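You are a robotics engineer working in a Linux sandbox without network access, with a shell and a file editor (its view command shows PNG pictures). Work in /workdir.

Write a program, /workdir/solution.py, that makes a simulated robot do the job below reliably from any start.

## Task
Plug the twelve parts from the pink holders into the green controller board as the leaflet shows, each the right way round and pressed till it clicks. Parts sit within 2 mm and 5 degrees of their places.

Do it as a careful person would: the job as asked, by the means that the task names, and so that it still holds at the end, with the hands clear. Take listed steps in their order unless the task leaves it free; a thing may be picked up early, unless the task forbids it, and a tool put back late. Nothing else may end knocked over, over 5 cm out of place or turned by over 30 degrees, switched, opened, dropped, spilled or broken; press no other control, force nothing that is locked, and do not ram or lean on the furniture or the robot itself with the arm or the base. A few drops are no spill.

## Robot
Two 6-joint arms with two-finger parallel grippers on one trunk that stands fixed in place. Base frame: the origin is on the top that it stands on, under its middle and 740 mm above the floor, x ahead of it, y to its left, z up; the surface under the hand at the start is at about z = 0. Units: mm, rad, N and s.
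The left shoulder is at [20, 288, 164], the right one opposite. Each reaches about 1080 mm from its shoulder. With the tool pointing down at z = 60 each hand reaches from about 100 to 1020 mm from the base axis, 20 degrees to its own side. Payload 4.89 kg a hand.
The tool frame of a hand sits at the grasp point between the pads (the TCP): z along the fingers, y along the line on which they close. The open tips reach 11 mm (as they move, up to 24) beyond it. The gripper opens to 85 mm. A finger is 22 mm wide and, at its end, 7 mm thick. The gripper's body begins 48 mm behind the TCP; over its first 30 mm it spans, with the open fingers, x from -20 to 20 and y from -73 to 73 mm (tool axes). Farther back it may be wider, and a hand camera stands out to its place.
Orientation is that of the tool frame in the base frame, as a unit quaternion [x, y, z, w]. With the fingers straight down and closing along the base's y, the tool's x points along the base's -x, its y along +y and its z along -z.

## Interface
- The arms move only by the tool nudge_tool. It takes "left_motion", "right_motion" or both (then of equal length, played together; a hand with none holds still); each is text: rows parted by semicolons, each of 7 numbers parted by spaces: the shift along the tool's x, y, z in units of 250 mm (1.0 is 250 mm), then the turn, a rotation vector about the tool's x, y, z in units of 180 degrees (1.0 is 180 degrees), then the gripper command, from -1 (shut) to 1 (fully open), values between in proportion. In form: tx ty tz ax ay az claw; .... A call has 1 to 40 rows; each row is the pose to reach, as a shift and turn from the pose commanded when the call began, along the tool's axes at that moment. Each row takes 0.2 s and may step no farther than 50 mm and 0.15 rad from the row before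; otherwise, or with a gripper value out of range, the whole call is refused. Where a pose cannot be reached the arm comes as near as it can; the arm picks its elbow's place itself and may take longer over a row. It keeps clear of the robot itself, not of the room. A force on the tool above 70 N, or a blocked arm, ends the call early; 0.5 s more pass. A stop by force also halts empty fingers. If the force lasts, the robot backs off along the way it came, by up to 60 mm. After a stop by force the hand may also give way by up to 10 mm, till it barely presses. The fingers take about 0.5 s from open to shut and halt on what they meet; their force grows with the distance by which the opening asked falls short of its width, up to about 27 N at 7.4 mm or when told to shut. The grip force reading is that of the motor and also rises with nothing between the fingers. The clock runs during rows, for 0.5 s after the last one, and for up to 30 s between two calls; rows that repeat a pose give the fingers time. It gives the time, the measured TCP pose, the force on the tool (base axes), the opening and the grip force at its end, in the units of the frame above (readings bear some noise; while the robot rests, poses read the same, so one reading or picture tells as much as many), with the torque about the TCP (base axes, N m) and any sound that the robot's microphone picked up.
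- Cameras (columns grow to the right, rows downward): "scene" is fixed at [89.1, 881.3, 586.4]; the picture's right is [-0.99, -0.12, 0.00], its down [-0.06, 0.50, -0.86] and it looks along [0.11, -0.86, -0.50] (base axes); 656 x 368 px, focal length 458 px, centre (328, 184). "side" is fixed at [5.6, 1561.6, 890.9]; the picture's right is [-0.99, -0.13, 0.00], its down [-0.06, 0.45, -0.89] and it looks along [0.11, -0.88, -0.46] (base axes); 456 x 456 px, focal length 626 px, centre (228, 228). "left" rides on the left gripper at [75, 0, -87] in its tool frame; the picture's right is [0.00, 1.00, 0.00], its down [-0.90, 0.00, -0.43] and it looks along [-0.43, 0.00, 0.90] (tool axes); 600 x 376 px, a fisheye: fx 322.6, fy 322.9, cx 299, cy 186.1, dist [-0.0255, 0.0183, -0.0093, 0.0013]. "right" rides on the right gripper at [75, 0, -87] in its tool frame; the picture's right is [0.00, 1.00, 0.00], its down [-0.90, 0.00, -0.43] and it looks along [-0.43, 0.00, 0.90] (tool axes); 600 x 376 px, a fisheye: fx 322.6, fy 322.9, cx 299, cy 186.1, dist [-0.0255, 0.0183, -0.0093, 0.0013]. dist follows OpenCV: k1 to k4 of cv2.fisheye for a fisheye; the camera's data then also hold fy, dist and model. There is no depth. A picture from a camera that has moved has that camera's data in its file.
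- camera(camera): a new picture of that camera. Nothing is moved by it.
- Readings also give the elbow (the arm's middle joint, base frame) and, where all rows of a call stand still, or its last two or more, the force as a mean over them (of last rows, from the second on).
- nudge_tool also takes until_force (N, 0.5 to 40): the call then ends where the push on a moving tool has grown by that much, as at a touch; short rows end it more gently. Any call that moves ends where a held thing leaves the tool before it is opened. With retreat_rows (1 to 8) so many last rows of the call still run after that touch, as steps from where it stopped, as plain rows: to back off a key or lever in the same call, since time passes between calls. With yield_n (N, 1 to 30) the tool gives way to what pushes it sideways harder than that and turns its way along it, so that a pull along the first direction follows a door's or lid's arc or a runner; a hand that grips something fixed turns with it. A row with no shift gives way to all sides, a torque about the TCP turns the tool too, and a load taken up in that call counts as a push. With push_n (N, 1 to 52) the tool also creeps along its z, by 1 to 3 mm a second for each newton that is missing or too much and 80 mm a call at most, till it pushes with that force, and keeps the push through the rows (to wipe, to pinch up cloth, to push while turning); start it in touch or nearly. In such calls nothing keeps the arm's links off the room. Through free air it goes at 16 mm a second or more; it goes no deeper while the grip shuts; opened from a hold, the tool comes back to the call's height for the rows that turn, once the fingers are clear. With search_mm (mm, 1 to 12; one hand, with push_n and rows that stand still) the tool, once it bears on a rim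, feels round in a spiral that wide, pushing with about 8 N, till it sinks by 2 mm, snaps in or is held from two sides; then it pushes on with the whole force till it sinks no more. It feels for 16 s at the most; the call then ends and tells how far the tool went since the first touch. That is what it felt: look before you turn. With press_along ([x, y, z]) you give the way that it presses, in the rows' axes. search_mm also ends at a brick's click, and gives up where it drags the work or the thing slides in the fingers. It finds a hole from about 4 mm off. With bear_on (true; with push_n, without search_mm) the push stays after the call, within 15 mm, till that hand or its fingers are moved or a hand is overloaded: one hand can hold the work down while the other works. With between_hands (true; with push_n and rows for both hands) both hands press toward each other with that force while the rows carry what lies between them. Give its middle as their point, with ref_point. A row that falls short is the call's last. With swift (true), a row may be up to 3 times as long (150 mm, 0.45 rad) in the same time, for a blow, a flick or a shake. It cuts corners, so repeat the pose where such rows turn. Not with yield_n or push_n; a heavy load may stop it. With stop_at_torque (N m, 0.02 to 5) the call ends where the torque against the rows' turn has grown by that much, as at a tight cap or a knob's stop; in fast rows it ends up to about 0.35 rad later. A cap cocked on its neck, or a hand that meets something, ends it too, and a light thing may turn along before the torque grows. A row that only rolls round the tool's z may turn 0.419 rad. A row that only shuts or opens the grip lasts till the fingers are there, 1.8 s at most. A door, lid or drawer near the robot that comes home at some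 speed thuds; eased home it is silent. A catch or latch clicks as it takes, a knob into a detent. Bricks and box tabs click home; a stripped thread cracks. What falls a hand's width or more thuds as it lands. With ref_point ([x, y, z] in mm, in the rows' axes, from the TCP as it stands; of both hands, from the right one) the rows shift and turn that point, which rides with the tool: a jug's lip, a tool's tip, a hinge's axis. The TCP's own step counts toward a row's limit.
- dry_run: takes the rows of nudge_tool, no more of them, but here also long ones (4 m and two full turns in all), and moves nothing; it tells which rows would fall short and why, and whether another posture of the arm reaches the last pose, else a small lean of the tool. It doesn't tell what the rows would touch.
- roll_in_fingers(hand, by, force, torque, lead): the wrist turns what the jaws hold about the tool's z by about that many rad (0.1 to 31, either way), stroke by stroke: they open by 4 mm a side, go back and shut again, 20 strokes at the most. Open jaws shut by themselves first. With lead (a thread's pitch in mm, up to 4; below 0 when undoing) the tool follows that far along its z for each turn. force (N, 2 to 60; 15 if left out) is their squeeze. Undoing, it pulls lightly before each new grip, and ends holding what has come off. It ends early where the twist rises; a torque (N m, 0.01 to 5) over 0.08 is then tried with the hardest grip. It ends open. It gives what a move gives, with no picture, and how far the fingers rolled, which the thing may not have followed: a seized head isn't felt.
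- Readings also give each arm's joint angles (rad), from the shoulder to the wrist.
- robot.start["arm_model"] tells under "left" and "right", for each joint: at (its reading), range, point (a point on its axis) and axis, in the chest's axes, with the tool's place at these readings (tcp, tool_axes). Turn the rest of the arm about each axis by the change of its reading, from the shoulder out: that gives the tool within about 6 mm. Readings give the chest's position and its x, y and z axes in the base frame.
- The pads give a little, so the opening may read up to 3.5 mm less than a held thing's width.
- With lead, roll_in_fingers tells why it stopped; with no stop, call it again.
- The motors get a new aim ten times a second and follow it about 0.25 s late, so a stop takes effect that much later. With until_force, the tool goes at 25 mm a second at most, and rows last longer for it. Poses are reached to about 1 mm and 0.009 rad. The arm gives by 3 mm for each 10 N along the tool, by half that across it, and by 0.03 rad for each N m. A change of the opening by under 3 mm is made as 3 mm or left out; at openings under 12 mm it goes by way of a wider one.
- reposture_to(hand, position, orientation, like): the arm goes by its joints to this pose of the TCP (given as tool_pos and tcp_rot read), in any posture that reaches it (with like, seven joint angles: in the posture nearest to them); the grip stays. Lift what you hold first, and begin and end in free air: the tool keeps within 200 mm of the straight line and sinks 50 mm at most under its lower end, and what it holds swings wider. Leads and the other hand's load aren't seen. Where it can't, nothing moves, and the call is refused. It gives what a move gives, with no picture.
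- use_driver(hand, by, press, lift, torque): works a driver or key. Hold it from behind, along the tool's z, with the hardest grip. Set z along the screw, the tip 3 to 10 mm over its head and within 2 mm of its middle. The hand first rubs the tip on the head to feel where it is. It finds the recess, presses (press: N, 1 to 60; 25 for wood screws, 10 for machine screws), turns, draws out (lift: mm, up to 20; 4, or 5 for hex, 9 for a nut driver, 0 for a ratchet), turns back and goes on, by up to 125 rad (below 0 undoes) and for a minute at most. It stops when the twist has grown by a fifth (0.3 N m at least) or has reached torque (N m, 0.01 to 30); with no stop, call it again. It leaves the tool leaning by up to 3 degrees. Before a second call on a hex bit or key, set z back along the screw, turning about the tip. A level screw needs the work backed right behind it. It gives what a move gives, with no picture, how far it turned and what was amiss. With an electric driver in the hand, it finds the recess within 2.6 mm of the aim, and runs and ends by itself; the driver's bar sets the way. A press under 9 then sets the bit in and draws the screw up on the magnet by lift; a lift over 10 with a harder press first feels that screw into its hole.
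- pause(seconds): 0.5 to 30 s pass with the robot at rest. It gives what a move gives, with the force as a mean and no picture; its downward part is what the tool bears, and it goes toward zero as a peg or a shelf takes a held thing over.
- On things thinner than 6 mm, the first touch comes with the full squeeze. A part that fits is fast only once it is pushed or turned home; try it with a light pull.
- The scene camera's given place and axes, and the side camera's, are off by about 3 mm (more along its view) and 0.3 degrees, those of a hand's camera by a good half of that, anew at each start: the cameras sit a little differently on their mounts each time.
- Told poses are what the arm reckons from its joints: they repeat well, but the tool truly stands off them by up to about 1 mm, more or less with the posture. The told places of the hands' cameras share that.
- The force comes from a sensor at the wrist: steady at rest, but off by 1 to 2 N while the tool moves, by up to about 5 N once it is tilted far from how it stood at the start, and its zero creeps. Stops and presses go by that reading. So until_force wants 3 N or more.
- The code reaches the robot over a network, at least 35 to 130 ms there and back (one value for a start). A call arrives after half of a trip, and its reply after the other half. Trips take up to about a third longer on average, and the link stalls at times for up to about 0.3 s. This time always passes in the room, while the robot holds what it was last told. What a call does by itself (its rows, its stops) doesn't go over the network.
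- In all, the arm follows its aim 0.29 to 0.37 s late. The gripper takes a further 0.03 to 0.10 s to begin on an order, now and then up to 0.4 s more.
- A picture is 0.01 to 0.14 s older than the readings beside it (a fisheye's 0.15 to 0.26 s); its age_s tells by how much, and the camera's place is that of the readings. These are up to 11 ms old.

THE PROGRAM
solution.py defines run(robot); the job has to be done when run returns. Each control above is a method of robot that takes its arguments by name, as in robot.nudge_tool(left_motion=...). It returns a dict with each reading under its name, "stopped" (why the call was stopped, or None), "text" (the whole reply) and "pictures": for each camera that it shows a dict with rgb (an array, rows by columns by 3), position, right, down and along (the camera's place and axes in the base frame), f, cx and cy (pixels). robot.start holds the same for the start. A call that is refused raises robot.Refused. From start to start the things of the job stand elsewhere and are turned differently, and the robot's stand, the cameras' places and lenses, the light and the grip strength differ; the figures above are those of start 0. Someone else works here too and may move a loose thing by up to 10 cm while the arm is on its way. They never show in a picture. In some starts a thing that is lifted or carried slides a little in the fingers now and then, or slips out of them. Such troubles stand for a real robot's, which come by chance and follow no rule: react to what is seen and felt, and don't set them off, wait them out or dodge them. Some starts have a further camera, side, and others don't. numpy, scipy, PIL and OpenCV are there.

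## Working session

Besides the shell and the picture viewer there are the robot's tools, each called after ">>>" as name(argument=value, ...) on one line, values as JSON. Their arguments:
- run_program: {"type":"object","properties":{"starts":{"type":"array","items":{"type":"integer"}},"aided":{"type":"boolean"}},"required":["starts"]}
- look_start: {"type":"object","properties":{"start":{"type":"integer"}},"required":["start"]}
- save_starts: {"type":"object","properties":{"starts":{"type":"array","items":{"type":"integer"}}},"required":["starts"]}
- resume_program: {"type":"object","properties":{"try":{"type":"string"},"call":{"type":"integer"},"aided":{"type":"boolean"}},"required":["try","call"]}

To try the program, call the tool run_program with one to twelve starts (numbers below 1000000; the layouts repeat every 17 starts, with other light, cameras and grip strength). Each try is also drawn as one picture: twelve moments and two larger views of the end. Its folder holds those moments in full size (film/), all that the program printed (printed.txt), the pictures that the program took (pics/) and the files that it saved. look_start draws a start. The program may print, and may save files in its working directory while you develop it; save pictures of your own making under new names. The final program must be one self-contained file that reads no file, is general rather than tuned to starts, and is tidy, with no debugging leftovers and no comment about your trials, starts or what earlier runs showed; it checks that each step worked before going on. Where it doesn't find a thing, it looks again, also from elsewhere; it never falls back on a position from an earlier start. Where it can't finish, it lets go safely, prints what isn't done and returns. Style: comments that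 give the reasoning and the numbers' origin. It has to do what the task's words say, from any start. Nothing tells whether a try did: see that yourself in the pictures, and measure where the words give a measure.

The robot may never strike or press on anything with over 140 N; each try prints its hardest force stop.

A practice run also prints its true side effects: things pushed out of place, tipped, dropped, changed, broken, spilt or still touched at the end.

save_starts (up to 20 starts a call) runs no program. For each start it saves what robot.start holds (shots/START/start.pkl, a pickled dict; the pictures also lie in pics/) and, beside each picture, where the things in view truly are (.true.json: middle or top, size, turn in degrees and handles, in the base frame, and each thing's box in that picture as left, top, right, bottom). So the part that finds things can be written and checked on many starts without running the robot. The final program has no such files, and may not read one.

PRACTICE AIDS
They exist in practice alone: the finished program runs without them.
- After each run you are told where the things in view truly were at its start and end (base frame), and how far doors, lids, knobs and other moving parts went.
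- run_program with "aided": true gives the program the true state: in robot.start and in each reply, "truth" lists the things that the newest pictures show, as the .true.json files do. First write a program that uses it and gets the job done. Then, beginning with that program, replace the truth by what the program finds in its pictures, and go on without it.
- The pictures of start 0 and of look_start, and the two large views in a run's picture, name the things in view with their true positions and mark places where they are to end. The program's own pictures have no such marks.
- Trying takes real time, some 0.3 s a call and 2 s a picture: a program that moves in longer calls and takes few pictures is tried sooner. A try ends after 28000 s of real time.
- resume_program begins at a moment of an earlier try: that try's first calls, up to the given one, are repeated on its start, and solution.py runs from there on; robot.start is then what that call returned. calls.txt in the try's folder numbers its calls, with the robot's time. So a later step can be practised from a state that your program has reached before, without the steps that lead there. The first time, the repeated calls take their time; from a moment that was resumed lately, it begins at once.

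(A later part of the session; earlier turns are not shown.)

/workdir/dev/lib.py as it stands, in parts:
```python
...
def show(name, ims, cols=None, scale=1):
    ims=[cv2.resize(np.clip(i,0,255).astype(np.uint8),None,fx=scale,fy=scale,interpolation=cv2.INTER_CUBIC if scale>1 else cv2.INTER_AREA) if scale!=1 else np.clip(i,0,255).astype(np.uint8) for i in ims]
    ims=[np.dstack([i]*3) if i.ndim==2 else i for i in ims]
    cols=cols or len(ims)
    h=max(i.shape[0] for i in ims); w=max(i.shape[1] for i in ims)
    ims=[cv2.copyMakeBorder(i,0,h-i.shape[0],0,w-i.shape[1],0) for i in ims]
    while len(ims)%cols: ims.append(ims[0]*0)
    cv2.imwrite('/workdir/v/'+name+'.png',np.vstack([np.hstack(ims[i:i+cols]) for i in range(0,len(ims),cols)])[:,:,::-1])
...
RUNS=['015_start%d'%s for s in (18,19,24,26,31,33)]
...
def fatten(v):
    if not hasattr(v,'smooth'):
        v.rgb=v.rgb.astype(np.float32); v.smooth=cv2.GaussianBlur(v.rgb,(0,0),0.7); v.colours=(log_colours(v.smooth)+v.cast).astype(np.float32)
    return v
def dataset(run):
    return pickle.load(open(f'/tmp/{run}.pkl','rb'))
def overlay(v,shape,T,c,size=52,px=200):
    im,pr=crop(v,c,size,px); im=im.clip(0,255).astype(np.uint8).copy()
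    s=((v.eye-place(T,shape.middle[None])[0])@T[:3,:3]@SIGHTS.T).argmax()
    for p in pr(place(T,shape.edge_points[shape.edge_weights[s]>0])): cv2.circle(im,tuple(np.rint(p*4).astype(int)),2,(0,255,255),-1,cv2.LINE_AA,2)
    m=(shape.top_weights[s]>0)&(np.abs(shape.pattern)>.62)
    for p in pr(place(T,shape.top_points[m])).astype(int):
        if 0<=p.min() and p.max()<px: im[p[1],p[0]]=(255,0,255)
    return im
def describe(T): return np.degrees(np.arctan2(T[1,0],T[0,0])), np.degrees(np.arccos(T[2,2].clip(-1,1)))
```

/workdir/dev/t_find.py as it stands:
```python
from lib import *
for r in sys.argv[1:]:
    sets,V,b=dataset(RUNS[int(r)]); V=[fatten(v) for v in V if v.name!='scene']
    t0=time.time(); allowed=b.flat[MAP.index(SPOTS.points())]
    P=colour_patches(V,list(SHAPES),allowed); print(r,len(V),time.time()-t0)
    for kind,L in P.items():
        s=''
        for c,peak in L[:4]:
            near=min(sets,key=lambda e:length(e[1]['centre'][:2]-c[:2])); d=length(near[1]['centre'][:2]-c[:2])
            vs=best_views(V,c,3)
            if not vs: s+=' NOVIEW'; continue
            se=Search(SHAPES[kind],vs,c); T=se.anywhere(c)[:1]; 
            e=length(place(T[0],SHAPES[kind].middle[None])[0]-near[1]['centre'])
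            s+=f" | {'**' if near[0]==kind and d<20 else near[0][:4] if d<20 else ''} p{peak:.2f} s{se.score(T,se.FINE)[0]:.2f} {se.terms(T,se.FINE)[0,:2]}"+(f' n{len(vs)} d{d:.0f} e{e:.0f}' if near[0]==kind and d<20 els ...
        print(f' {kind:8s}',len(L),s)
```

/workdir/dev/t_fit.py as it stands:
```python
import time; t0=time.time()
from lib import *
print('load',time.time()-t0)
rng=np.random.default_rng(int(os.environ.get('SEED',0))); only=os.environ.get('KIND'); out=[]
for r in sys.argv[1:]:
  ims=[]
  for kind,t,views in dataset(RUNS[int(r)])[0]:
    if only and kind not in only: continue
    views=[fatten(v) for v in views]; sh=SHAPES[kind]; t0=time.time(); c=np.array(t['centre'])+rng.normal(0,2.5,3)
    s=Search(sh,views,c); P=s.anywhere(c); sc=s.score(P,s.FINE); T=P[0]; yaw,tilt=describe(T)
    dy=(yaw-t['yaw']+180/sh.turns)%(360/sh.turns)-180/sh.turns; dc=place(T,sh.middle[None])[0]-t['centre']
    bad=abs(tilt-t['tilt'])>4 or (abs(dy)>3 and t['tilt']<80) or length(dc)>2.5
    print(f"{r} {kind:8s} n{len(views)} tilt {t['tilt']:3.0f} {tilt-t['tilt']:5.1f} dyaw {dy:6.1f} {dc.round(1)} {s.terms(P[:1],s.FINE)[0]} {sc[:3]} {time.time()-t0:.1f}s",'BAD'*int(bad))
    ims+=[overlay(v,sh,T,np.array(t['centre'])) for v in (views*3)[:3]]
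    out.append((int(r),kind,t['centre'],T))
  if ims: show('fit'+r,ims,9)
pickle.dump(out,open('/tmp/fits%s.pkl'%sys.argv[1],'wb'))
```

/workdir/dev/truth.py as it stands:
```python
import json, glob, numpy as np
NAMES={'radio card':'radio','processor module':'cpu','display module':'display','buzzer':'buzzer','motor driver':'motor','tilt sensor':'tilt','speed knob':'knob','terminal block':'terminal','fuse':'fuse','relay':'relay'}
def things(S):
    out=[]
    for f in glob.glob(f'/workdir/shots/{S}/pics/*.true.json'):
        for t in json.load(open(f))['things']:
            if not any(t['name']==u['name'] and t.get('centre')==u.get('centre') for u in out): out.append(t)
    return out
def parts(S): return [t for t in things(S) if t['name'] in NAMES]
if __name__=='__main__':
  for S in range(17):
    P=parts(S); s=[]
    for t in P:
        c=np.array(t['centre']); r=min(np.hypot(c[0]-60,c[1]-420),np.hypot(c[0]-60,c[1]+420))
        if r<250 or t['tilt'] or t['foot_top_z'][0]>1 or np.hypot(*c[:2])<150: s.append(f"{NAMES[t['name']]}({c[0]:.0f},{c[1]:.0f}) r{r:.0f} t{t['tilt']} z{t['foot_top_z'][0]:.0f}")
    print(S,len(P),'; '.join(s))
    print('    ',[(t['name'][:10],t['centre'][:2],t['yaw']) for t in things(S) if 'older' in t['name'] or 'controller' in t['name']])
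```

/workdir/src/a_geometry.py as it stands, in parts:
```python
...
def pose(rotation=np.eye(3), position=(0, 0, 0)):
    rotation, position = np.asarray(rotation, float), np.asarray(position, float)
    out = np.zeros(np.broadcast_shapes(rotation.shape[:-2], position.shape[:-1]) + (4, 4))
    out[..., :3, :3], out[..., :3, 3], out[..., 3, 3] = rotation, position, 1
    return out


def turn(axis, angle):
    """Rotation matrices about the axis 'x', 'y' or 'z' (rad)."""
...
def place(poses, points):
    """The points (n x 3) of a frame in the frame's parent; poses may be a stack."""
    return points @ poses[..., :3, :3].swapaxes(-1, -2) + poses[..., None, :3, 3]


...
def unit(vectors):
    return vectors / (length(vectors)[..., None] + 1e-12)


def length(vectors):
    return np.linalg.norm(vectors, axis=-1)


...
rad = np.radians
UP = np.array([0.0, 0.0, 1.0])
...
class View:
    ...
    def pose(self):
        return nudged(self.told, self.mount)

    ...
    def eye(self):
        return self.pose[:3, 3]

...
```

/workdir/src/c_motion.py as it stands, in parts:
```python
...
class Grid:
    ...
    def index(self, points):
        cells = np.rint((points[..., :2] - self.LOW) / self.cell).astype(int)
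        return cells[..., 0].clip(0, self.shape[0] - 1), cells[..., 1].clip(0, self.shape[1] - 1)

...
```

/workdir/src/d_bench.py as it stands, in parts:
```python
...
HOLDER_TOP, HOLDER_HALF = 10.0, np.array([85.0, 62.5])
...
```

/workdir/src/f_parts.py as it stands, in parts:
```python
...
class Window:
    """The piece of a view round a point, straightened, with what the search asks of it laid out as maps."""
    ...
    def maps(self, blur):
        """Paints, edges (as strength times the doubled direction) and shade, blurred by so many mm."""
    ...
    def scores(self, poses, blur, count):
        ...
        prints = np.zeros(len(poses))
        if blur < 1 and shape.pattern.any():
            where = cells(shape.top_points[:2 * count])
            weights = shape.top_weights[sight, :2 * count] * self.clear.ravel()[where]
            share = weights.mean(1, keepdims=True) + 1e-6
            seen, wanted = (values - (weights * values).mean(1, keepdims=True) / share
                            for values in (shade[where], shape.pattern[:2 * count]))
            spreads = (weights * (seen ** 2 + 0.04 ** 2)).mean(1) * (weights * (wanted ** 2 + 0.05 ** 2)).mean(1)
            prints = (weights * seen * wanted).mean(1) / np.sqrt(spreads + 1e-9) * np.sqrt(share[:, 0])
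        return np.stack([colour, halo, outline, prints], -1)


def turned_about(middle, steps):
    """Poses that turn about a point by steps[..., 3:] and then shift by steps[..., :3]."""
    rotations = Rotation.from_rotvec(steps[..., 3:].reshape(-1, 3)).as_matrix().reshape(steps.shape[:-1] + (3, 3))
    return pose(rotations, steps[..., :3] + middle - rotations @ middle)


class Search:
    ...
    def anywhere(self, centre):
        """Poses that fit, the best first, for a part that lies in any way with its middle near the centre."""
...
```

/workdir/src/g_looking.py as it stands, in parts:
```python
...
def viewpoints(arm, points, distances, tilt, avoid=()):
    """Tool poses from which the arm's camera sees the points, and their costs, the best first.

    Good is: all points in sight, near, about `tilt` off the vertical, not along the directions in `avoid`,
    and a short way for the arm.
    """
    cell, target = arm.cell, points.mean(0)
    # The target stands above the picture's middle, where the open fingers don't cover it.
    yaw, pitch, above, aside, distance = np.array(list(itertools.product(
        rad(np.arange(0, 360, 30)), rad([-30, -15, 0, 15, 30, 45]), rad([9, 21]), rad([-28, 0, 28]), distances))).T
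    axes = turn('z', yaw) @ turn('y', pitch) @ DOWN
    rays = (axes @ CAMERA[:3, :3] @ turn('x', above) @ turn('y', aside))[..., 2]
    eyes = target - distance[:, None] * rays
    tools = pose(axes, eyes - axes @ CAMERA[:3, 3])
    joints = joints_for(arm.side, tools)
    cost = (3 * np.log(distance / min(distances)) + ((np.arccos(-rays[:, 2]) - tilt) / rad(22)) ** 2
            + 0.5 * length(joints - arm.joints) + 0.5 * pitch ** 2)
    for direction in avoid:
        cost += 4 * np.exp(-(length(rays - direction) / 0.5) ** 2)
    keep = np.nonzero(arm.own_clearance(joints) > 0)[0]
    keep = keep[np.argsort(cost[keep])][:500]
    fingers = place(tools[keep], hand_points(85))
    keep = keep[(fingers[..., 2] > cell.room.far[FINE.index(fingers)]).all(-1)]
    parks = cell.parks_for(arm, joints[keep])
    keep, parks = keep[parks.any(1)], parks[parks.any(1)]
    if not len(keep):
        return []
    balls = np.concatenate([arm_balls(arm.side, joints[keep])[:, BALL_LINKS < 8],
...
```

```bash
cd /workdir; python - <<'E'
s=open('src/f_parts.py').read()
a=s.index("def turned_about")
s=s[:a]+'''def stepped(poses, middle, steps):
    """The poses turned about their point `middle` by steps[..., 3:] and shifted by steps[..., :3], in base axes."""
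    rotations = Rotation.from_rotvec(steps[..., 3:].reshape(-1, 3)).as_matrix().reshape(steps.shape[:-1] + (3, 3))
    rotations = rotations @ poses[..., :3, :3]
    return pose(rotations, place(poses, middle[None])[..., 0, :] + steps[..., :3] - rotations @ middle)


CUBE_TURNS = Rotation.create_group('O').as_matrix()
LEVEL = np.diag([1.0, 1, 0, 0, 0, 1])      # the freedom of a part that stands on something level


class Search:
    """Looks for the pose of a part that explains several views best."""
    # Each stage: blur (mm), points, first and last size of the steps tried (mm), rounds.
    ROUGH, CLOSE, FINE = (2.0, 100, 3.0, 1.2, 5), (0.8, 250, 1.3, 0.5, 6), (0.2, 600, 0.5, 0.08, 12)

    def __init__(self, shape, views, centre, prior=None):
        self.shape, self.prior = shape, prior or self.on_bench
        self.windows = [Window(view, shape, centre) for view in views]
        self.random = np.random.default_rng(0)

    def on_bench(self, poses):
        """A loose part rests on the bench, or at most as high as the rims of the sockets."""
        lowest = place(poses, self.shape.hull)[..., 2].min(-1)
        return -0.02 * ((-1.5 - lowest).clip(0) + (lowest - RIM_TOP - 2).clip(0))

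    def terms(self, poses, stage=FINE):
        return np.mean([np.concatenate([window.scores(chunk, *stage[:2]) for chunk in np.array_split(
            poses, 1 + len(poses) * stage[1] // 60000)]) for window in self.windows], 0)

    def score(self, poses, stage=FINE):
        return self.terms(poses, stage) @ (0.5, -0.3, 1, 0.6) + self.prior(poses)

    def certainty(self, where):
        """Above 0.2 for a part that is there: its edges show, and its colour fills its outline and ends there."""
        colour, halo, outline, prints = self.terms(where[None])[0]
        return (outline + 0.5 * prints) * np.clip(2 * colour + 0.4, 0, 1) * np.clip(1.2 - 1.4 * halo, 0, 1)

    def improve(self, poses, stage, keep=1, freedom=np.eye(6), spin=True):
        """Tries random steps from each pose and follows the better ones; returns the best distinct poses."""
        sizes, middle = np.r_[1, 1, 1, [1.3 / self.shape.half.max()] * 3], self.shape.middle
        for size in np.geomspace(*stage[2:]):
            steps = (self.random.normal(0, size, (len(poses), 10, 6)) * sizes) @ freedom.T
            steps = np.concatenate([steps, -steps], 1)
            scores = self.score(stepped(poses[:, None], middle, steps).reshape(-1, 4, 4), stage)
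            weights = (np.log(5.5) - np.log(1 + (-scores).reshape(len(poses), -1).argsort(1).argsort(1))).clip(0)
            poses = stepped(poses, middle, (weights[..., None] * steps).sum(1) / weights.sum(1)[:, None])
        return self.distinct(poses, stage, keep, spin)

    def distinct(self, poses, stage, keep, spin=True):
        """The best poses that differ; without `spin`, a round part's turn about its axis is no difference."""
        poses = poses[np.argsort(-self.score(poses, stage))]
        marks = place(poses, self.shape.middle + 10 * np.eye(3)[0 if spin or not self.shape.is_round else 2:])
        kept, left = [], np.ones(len(poses), bool)
        while left.any() and len(kept) < keep:
            kept.append(left.argmax())
            left &= length(marks - marks[kept[-1]]).max(1) > 3
        return poses[kept]

    def roughly(self, centre):
        """Poses that fit, the best first, for a part that lies in any way with its middle near the centre."""
        level = (turn('z', np.arange(6) * np.pi / 12)[:, None] @ CUBE_TURNS).reshape(-1, 3, 3)
        poses, middle = np.zeros((0, 4, 4)), self.shape.middle
        for scatter, count in ((5, 30), (1, 80)):      # the first pass only tells where it is
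            rotations = np.r_[level, level, Rotation.random(1200, self.random).as_matrix()]
            tried = pose(rotations, centre - rotations @ middle + self.random.normal(0, scatter, (len(rotations), 3)))
            tried = np.r_[poses, self.distinct(tried, self.ROUGH, count, False)]
            poses = self.improve(tried, self.ROUGH, count // 3, spin=False)
            centre = place(poses[0], middle[None])[0]
        return self.improve(poses, self.CLOSE, 4, spin=False)

    def exactly(self, poses):
        """Turned over or round, a part has much the same outline; so this tries those ways, and then looks closely."""
        shape, turns = self.shape, CUBE_TURNS
        if shape.is_round:
            turns = (turn('x', [0, np.pi])[:, None] @ turn('z', np.arange(18) * np.pi / 9)).reshape(-1, 3, 3)
        body = UP * (shape.bottom + shape.top) / 2
        others = (poses[:, None] @ pose(turns, body - turns @ body)).reshape(-1, 4, 4)
        poses = self.improve(np.r_[poses, self.distinct(others, self.CLOSE, 25)], self.CLOSE, 8)
        return self.improve(poses, self.FINE, 8)

    def settled(self, where):
        """The pose made exactly level and put on the bench or a holder, if it is nearly so and fits as well."""
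        face = where[2, :3] * (np.abs(where[2, :3]) > np.cos(rad(6)))
        lowest = place(where, self.shape.hull)[:, 2].min()
        ground = min((0, HOLDER_TOP), key=lambda height: abs(height - lowest))
        if face.any() and abs(lowest - ground) < 3.5:
            level = stepped(where, self.shape.middle, np.r_[0, 0, 0, np.cross(where[:3, :3] @ unit(face), UP)])
            level[2, 3] += ground - place(level, self.shape.hull)[:, 2].min()
            level = self.improve(level[None], self.FINE, 1, LEVEL)[0]
            if self.score(level[None])[0] > 0.85 * self.score(where[None])[0]:
                return level
        return where
'''
s=s.replace("""            prints = (weights * seen * wanted).mean(1) / np.sqrt(spreads + 1e-9) * np.sqrt(share[:, 0])""","""            prints = ((weights * seen * wanted).mean(1) / np.sqrt(spreads + 1e-9) - 0.12) * np.sqrt(share[:, 0])""")
open('src/f_parts.py','w').write(s)

s=open('src/g_looking.py').read()
s=s.replace("""    Good is: all points in sight, near, about `tilt` off the vertical, not along the directions in `avoid`,
    and a short way for the arm.""","""    Good is: all points in sight, near, about `tilt` off the vertical, a short way for the arm, and from
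    another side and with the hand turned otherwise than in the views in `avoid`.""")
s=s.replace("""    for direction in avoid:
        cost += 4 * np.exp(-(length(rays - direction) / 0.5) ** 2)
""","""    for view in avoid:
        cost += 4 * np.exp(-(length(rays - unit(target - view.eye)) / 0.5) ** 2)
        cost += 4 * np.exp(-(length(axes[..., 1] - view.pose[:3, 0]) / 1.1) ** 2)
""")
open('src/g_looking.py','w').write(s)
s=open('dev/t_fit.py').read()
s=s.replace("P=s.anywhere(c); sc=s.score(P,s.FINE); T=P[0]","P=s.exactly(s.roughly(c)); sc=s.score(P,s.FINE); T=s.settled(P[0])").replace("normal(0,2.5,3)","normal(0,4,3)").replace("{time.time()-t0:.1f}s","c{s.certainty(T):.2f} {time.time()-t0:.1f}s")
open('dev/t_fit.py','w').write(s)
s=open('dev/t_find.py').read()
s=s.replace("T=se.anywhere(c)[:1]","T=se.improve(se.roughly(c),se.FINE)").replace("s{se.score(T,se.FINE)[0]:.2f} {se.terms(T,se.FINE)[0,:2]}","c{se.certainty(T[0]):.2f}").replace("L[:4]","L[:6]")
open('dev/t_find.py','w').write(s)
E
cd dev; export OMP_NUM_THREADS=1 OPENBLAS_NUM_THREADS=1; python t_fit.py 0 1 2 > /tmp/a.txt & python t_fit.py 3 4 5 > /tmp/b.txt; wait; cat /tmp/a.txt /tmp/b.txt | sort -k2,2 | cut -c1-140 | grep -E "BAD|buzz|knob|radio|c0.[0-3]"; python t_find.py 0 1 2 > /tmp/a.txt & python t_find.py 3 4 5 > /tmp/b.txt; wait; cat /tmp/a.txt /tmp/b.txt | sort | grep -E "radio|knob  |buzzer|terminal|display|c0.[012]" | cut -c1-200
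```

```text
0 buzzer   n3 tilt  91  -0.2 dyaw   -0.1 [ 0.5 -2.1 -0. ] [ 0.79  0.1   0.46 -0.  ] [0.82 0.78 0.77] c0.46 0.9s 
1 buzzer   n3 tilt  91   0.4 dyaw    0.8 [ 0.6 -0.1 -0.8] [ 0.79  0.05  0.39 -0.  ] [0.77 0.77 0.75] c0.39 1.0s 
2 buzzer   n3 tilt  91  -0.9 dyaw   -1.6 [ 1.   1.9 -0.6] [0.66 0.03 0.41 0.09] [0.79 0.7  0.67] c0.46 0.7s 
3 buzzer   n3 tilt   0   0.0 dyaw   -0.3 [1.2 0.7 0.3] [0.83 0.08 0.51 0.39] [1.14 0.96 0.94] c0.62 1.0s 
4 buzzer   n3 tilt 180  -0.0 dyaw    3.0 [1.2 1.2 0.3] [ 0.58  0.03  0.57 -0.  ] [0.85 0.8  0.77] c0.55 0.9s 
5 buzzer   n3 tilt  91  75.7 dyaw  105.7 [ 1.2 -0.4  0.4] [ 0.66  0.04  0.33 -0.  ] [0.65 0.64 0.62] c0.33 0.8s BAD
0 fuse     n3 tilt   0   0.0 dyaw   -0.9 [0.6 1.1 0.3] [0.63 0.02 0.44 0.  ] [0.75 0.72 0.67] c0.36 0.7s 
0 knob     n3 tilt   0   0.0 dyaw   -0.6 [-0.4 -1.6 -0.4] [0.87 0.06 0.42 0.27] [1.   0.87 0.87] c0.45 0.9s 
1 knob     n3 tilt   0   0.0 dyaw    3.1 [-0.9 -0.4 -0.4] [0.89 0.1  0.48 0.29] [1.06 0.93 0.91] c0.62 0.7s BAD
2 knob     n3 tilt   0   0.0 dyaw    4.2 [ 0.2  0.2 -0.4] [0.88 0.14 0.49 0.26] [1.04 0.93 0.93] c0.56 0.7s BAD
3 knob     n3 tilt   0   1.3 dyaw   -0.5 [0.2 0.4 0.4] [0.94 0.27 0.55 0.28] [1.11 0.97 0.95] c0.57 1.1s 
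4 knob     n3 tilt   0   0.0 dyaw    0.8 [ 0.8 -0.8 -0.4] [0.79 0.05 0.41 0.41] [1.04 0.82 0.79] c0.57 0.9s 
5 knob     n3 tilt  90   2.2 dyaw   -2.3 [2.  0.  0.5] [ 0.93  0.05  0.61 -0.02] [1.04 1.02 1.01] c0.60 0.7s 
0 radio    n3 tilt  12  -0.5 dyaw    0.3 [1.2 0.9 0.4] [0.74 0.42 0.51 0.12] [0.83 0.59 0.54] c0.35 1.1s 
1 radio    n3 tilt  90  -0.0 dyaw   69.0 [-0.5 -1.1  0. ] [ 0.69  0.16  0.35 -0.01] [0.64 0.59 0.43] c0.33 0.7s 
2 radio    n3 tilt   0   0.0 dyaw    0.4 [ 0.2  0.7 -0.5] [0.75 0.18 0.6  0.11] [0.99 0.84 0.58] c0.61 0.8s 
3 radio    n3 tilt  52   0.1 dyaw   -0.7 [0.4 1.1 1. ] [0.72 0.32 0.58 0.06] [0.87 0.72 0.55] c0.46 1.1s 
4 radio    n3 tilt   0   0.8 dyaw   -0.2 [ 0.3 -0.   0.3] [0.65 0.26 0.64 0.08] [0.94 0.78 0.53] c0.57 0.8s 
5 radio    n3 tilt   0   0.1 dyaw    0.4 [ 1.2 -0.1  0.5] [0.75 0.24 0.58 0.09] [0.94 0.79 0.57] c0.54 0.8s 
0 relay    n1 tilt   0   7.4 dyaw   -0.2 [1.  0.  4.5] [0.48 0.15 0.44 0.47] [0.92 0.91 0.82] c0.67 0.3s BAD
 buzzer   11  | ** p0.66 c0.35 n3 d1 e2 | disp p0.54 c0.17 | cpu p0.52 c0.17 |  p0.48 c0.09 | knob p0.46 c0.35 |  p0.19 c0.00
 buzzer   11  | ** p0.70 c0.45 n3 d1 e1 | disp p0.65 c0.11 | cpu p0.49 c0.16 |  p0.39 c0.18 |  p0.37 c0.20 |  p0.28 c0.00
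 buzzer   12  | ** p0.71 c0.57 n3 d4 e2 | disp p0.68 c0.14 NOVIEW |  p0.50 c0.12 | cpu p0.47 c0.12 |  p0.47 c0.05
 buzzer   13  | ** p0.68 c0.47 n3 d1 e1 | disp p0.68 c0.17 | cpu p0.49 c0.07 |  p0.40 c0.00 | knob p0.39 c0.37 NOVIEW
 buzzer   13  | ** p0.71 c0.55 n3 d1 e2 | disp p0.63 c0.23 | cpu p0.51 c0.21 | radi p0.41 c0.09 | knob p0.37 c0.37 |  p0.31 c0.08
 buzzer   19  | ** p0.72 c0.48 n3 d2 e2 | disp p0.70 c0.16 | radi p0.57 c0.17 |  p0.50 c0.10 | cpu p0.43 c0.07 |  p0.38 c0.15
 display  10  | buzz p0.69 c0.08 | ** p0.65 c0.59 n3 d6 e1 | cpu p0.49 c0.02 |  p0.35 c0.23 |  p0.33 c0.24 |  p0.25 c0.00
 display  10  | buzz p0.70 c0.09 | ** p0.65 c0.51 n3 d5 e3 NOVIEW |  p0.50 c0.13 | cpu p0.47 c0.00 |  p0.44 c0.15
 display  11  | ** p0.67 c0.48 n3 d2 e1 | buzz p0.66 c0.09 | cpu p0.49 c0.00 |  p0.38 c0.00 | knob p0.29 c0.03 |  p0.20 c0.02
 display  12  | buzz p0.69 c0.07 | ** p0.58 c0.56 n3 d2 e3 | cpu p0.49 c0.04 | radi p0.38 c0.03 | knob p0.32 c0.00 |  p0.24 c0.06
 display  13  | buzz p0.70 c0.09 | ** p0.68 c0.53 n3 d4 e1 | radi p0.56 c0.04 | cpu p0.41 c0.00 |  p0.33 c0.13 | knob p0.30 c0.03
 display  6  | buzz p0.64 c0.10 | cpu p0.51 c0.03 | ** p0.50 c0.65 n3 d4 e1 | knob p0.39 c0.00 |  p0.12 c0.00 |  p0.12 c0.00
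 fuse     2  | ** p0.34 c0.43 n3 d3 e4 |  p0.12 c0.00
 knob     49  | ** p0.70 c0.54 n3 d3 e3 | disp p0.70 c0.21 | radi p0.66 c0.25 | buzz p0.60 c0.51 |  p0.54 c0.22 |  p0.54 c0.10
 knob     50  | buzz p0.68 c0.36 | ** p0.65 c0.63 n3 d1 e1 | radi p0.65 c0.26 | disp p0.60 c0.13 |  p0.55 c0.21 |  p0.53 c0.05
 knob     55  | disp p0.72 c0.23 | buzz p0.67 c0.42 | ** p0.67 c0.57 n3 d1 e1 | radi p0.60 c0.24 |  p0.59 c0.06 | cpu p0.55 c0.21
 knob     56  | ** p0.71 c0.62 n3 d1 e1 | radi p0.63 c0.17 | buzz p0.62 c0.36 | disp p0.56 c0.08 |  p0.55 c0.34 |  p0.52 c0.13
 knob     59  | ** p0.72 c0.70 n3 d1 e0 | disp p0.67 c0.15 | radi p0.61 c0.10 |  p0.55 c0.15 |  p0.55 c0.05 |  p0.54 c0.05
 knob     65  | radi p0.70 c0.26 | ** p0.69 c0.74 n3 d1 e1 | disp p0.62 c0.22 | buzz p0.59 c0.39 |  p0.52 c0.18 |  p0.52 c0.06
 motor    4  | ** p0.27 c0.49 n3 d12 e2 | ** p0.26 c0.49 n3 d11 e2 | ** p0.19 c0.41 n3 d12 e2 | rela p0.14 c0.00
 radio    50  | ** p0.65 c0.42 n3 d1 e1 | knob p0.64 c0.25 | buzz p0.57 c0.23 |  p0.55 c0.00 |  p0.52 c0.12 |  p0.51 c0.10
 radio    50  | knob p0.70 c0.16 | ** p0.65 c0.40 n3 d2 e1 | disp p0.64 c0.28 |  p0.54 c0.01 |  p0.54 c0.12 |  p0.53 c0.09
 radio    56  | knob p0.67 c0.14 | disp p0.59 c0.31 |  p0.59 c0.08 | ** p0.57 c0.34 n3 d6 e1 |  p0.53 c0.12 |  p0.52 c0.02
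 radio    59  | knob p0.71 c0.20 | ** p0.64 c0.31 n3 d4 e2 |  p0.55 c0.06 |  p0.52 c0.09 |  p0.49 c0.26 |  p0.49 c0.19
 radio    59  | knob p0.72 c0.17 |  p0.57 c0.14 |  p0.56 c0.11 | ** p0.56 c0.37 n3 d3 e1 |  p0.55 c0.06 |  p0.54 c0.09
 radio    63  | ** p0.71 c0.38 n3 d3 e1 | knob p0.70 c0.17 |  p0.52 c0.04 |  p0.52 c0.03 |  p0.50 c0.08 | disp p0.45 c0.34
 terminal 17  | ** p0.62 c0.53 n3 d2 e2 | ** p0.58 c0.47 n3 d1 e1 |  p0.48 c0.27 |  p0.47 c0.15 |  p0.45 c0.17 |  p0.43 c0.18
 terminal 17  | ** p0.62 c0.56 n3 d2 e1 | ** p0.53 c0.62 n3 d2 e1 |  p0.48 c0.11 |  p0.45 c0.30 |  p0.44 c0.18 |  p0.43 c0.16
 terminal 19  |  p0.60 c0.52 | ** p0.57 c0.47 n3 d1 e1 |  p0.44 c0.11 |  p0.40 c0.28 |  p0.37 c0.22 |  p0.34 c0.31
 terminal 19  | ** p0.67 c0.52 n3 d2 e3 | ** p0.51 c0.46 n3 d0 e1 |  p0.44 c0.18 |  p0.43 c0.17 |  p0.42 c0.19 |  p0.33 c0.23
 terminal 20  | ** p0.59 c0.56 n3 d1 e1 | ** p0.56 c0.53 n3 d7 e1 |  p0.48 c0.12 |  p0.46 c0.21 |  p0.45 c0.19 |  p0.42 c0.14
 terminal 30  | ** p0.54 c0.61 n3 d2 e1 | ** p0.53 c0.54 n3 d1 e1 |  p0.45 c0.19 |  p0.43 c0.17 |  p0.43 c0.15 |  p0.42 c0.19
 tilt     1  | ** p0.23 c0.19 n2 d3 e2
 tilt     2  | ** p0.45 c0.36 n3 d6 e1 |  p0.21 c0.00
 tilt     2  | ** p0.49 c0.54 n3 d3 e2 |  p0.16 c0.00
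```

```bash
cd /workdir/dev; cat > t5.py <<'E'
from lib import *
kind,t,views=[e for e in dataset(RUNS[5])[0] if e[0]=='buzzer'][0]; views=[fatten(v) for v in views]; sh=SHAPES[kind]; c=np.array(t['centre'])
s=Search(sh,views,c)
R=(turn('z',np.arange(24)*np.pi/12)[:,None]@turn('x',np.pi/2)@turn('z',np.arange(8)*np.pi/4)).reshape(-1,3,3)
P=pose(R,c+(1.8,0,0)-R@sh.middle); P=s.improve(s.distinct(P,s.CLOSE,10),s.CLOSE,3); P=s.improve(P,s.FINE)
Q=s.exactly(s.roughly(c))[:1]
for X in (P,Q):
    print(describe(X[0]),[(s.terms(X,st)[0],s.score(X,st)) for st in (s.ROUGH,s.CLOSE,s.FINE)])
ims=[]
for w,v in zip(s.windows,views):
    ims+=[overlay(v,sh,P[0],c),w.rgb]
    for b in (2.0,.8,.2):
        e=w.maps(b)[1].reshape(w.size,w.size); hsv=np.dstack([(np.angle(e)/np.pi*90+90),np.full(e.shape,255),(np.abs(e)*255).clip(0,255)]).astype(np.uint8); ims.append(cv2.cvtColor(hsv,cv2.COLOR_HSV2RGB))
show('a',ims,5)
E
python t5.py
```

```text
(np.float64(111.84166978582645), np.float64(92.58396696371715)) [(array([0.64, 0.  , 0.77, 0.  ]), array([1.09])), (array([0.68, 0.02, 0.54, 0.08]), array([0.92])), (array([0.66, 0.02, 0.46, 0.09]), array([0.83]))]
(np.float64(26.314579036999564), np.float64(165.61059363719605)) [(array([0.46, 0.01, 1.17, 0.  ]), array([1.4])), (array([ 0.6 ,  0.05,  0.54, -0.  ]), array([0.82])), (array([ 0.63,  0.07,  0.34, -0.  ]), array([0.63]))]
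```

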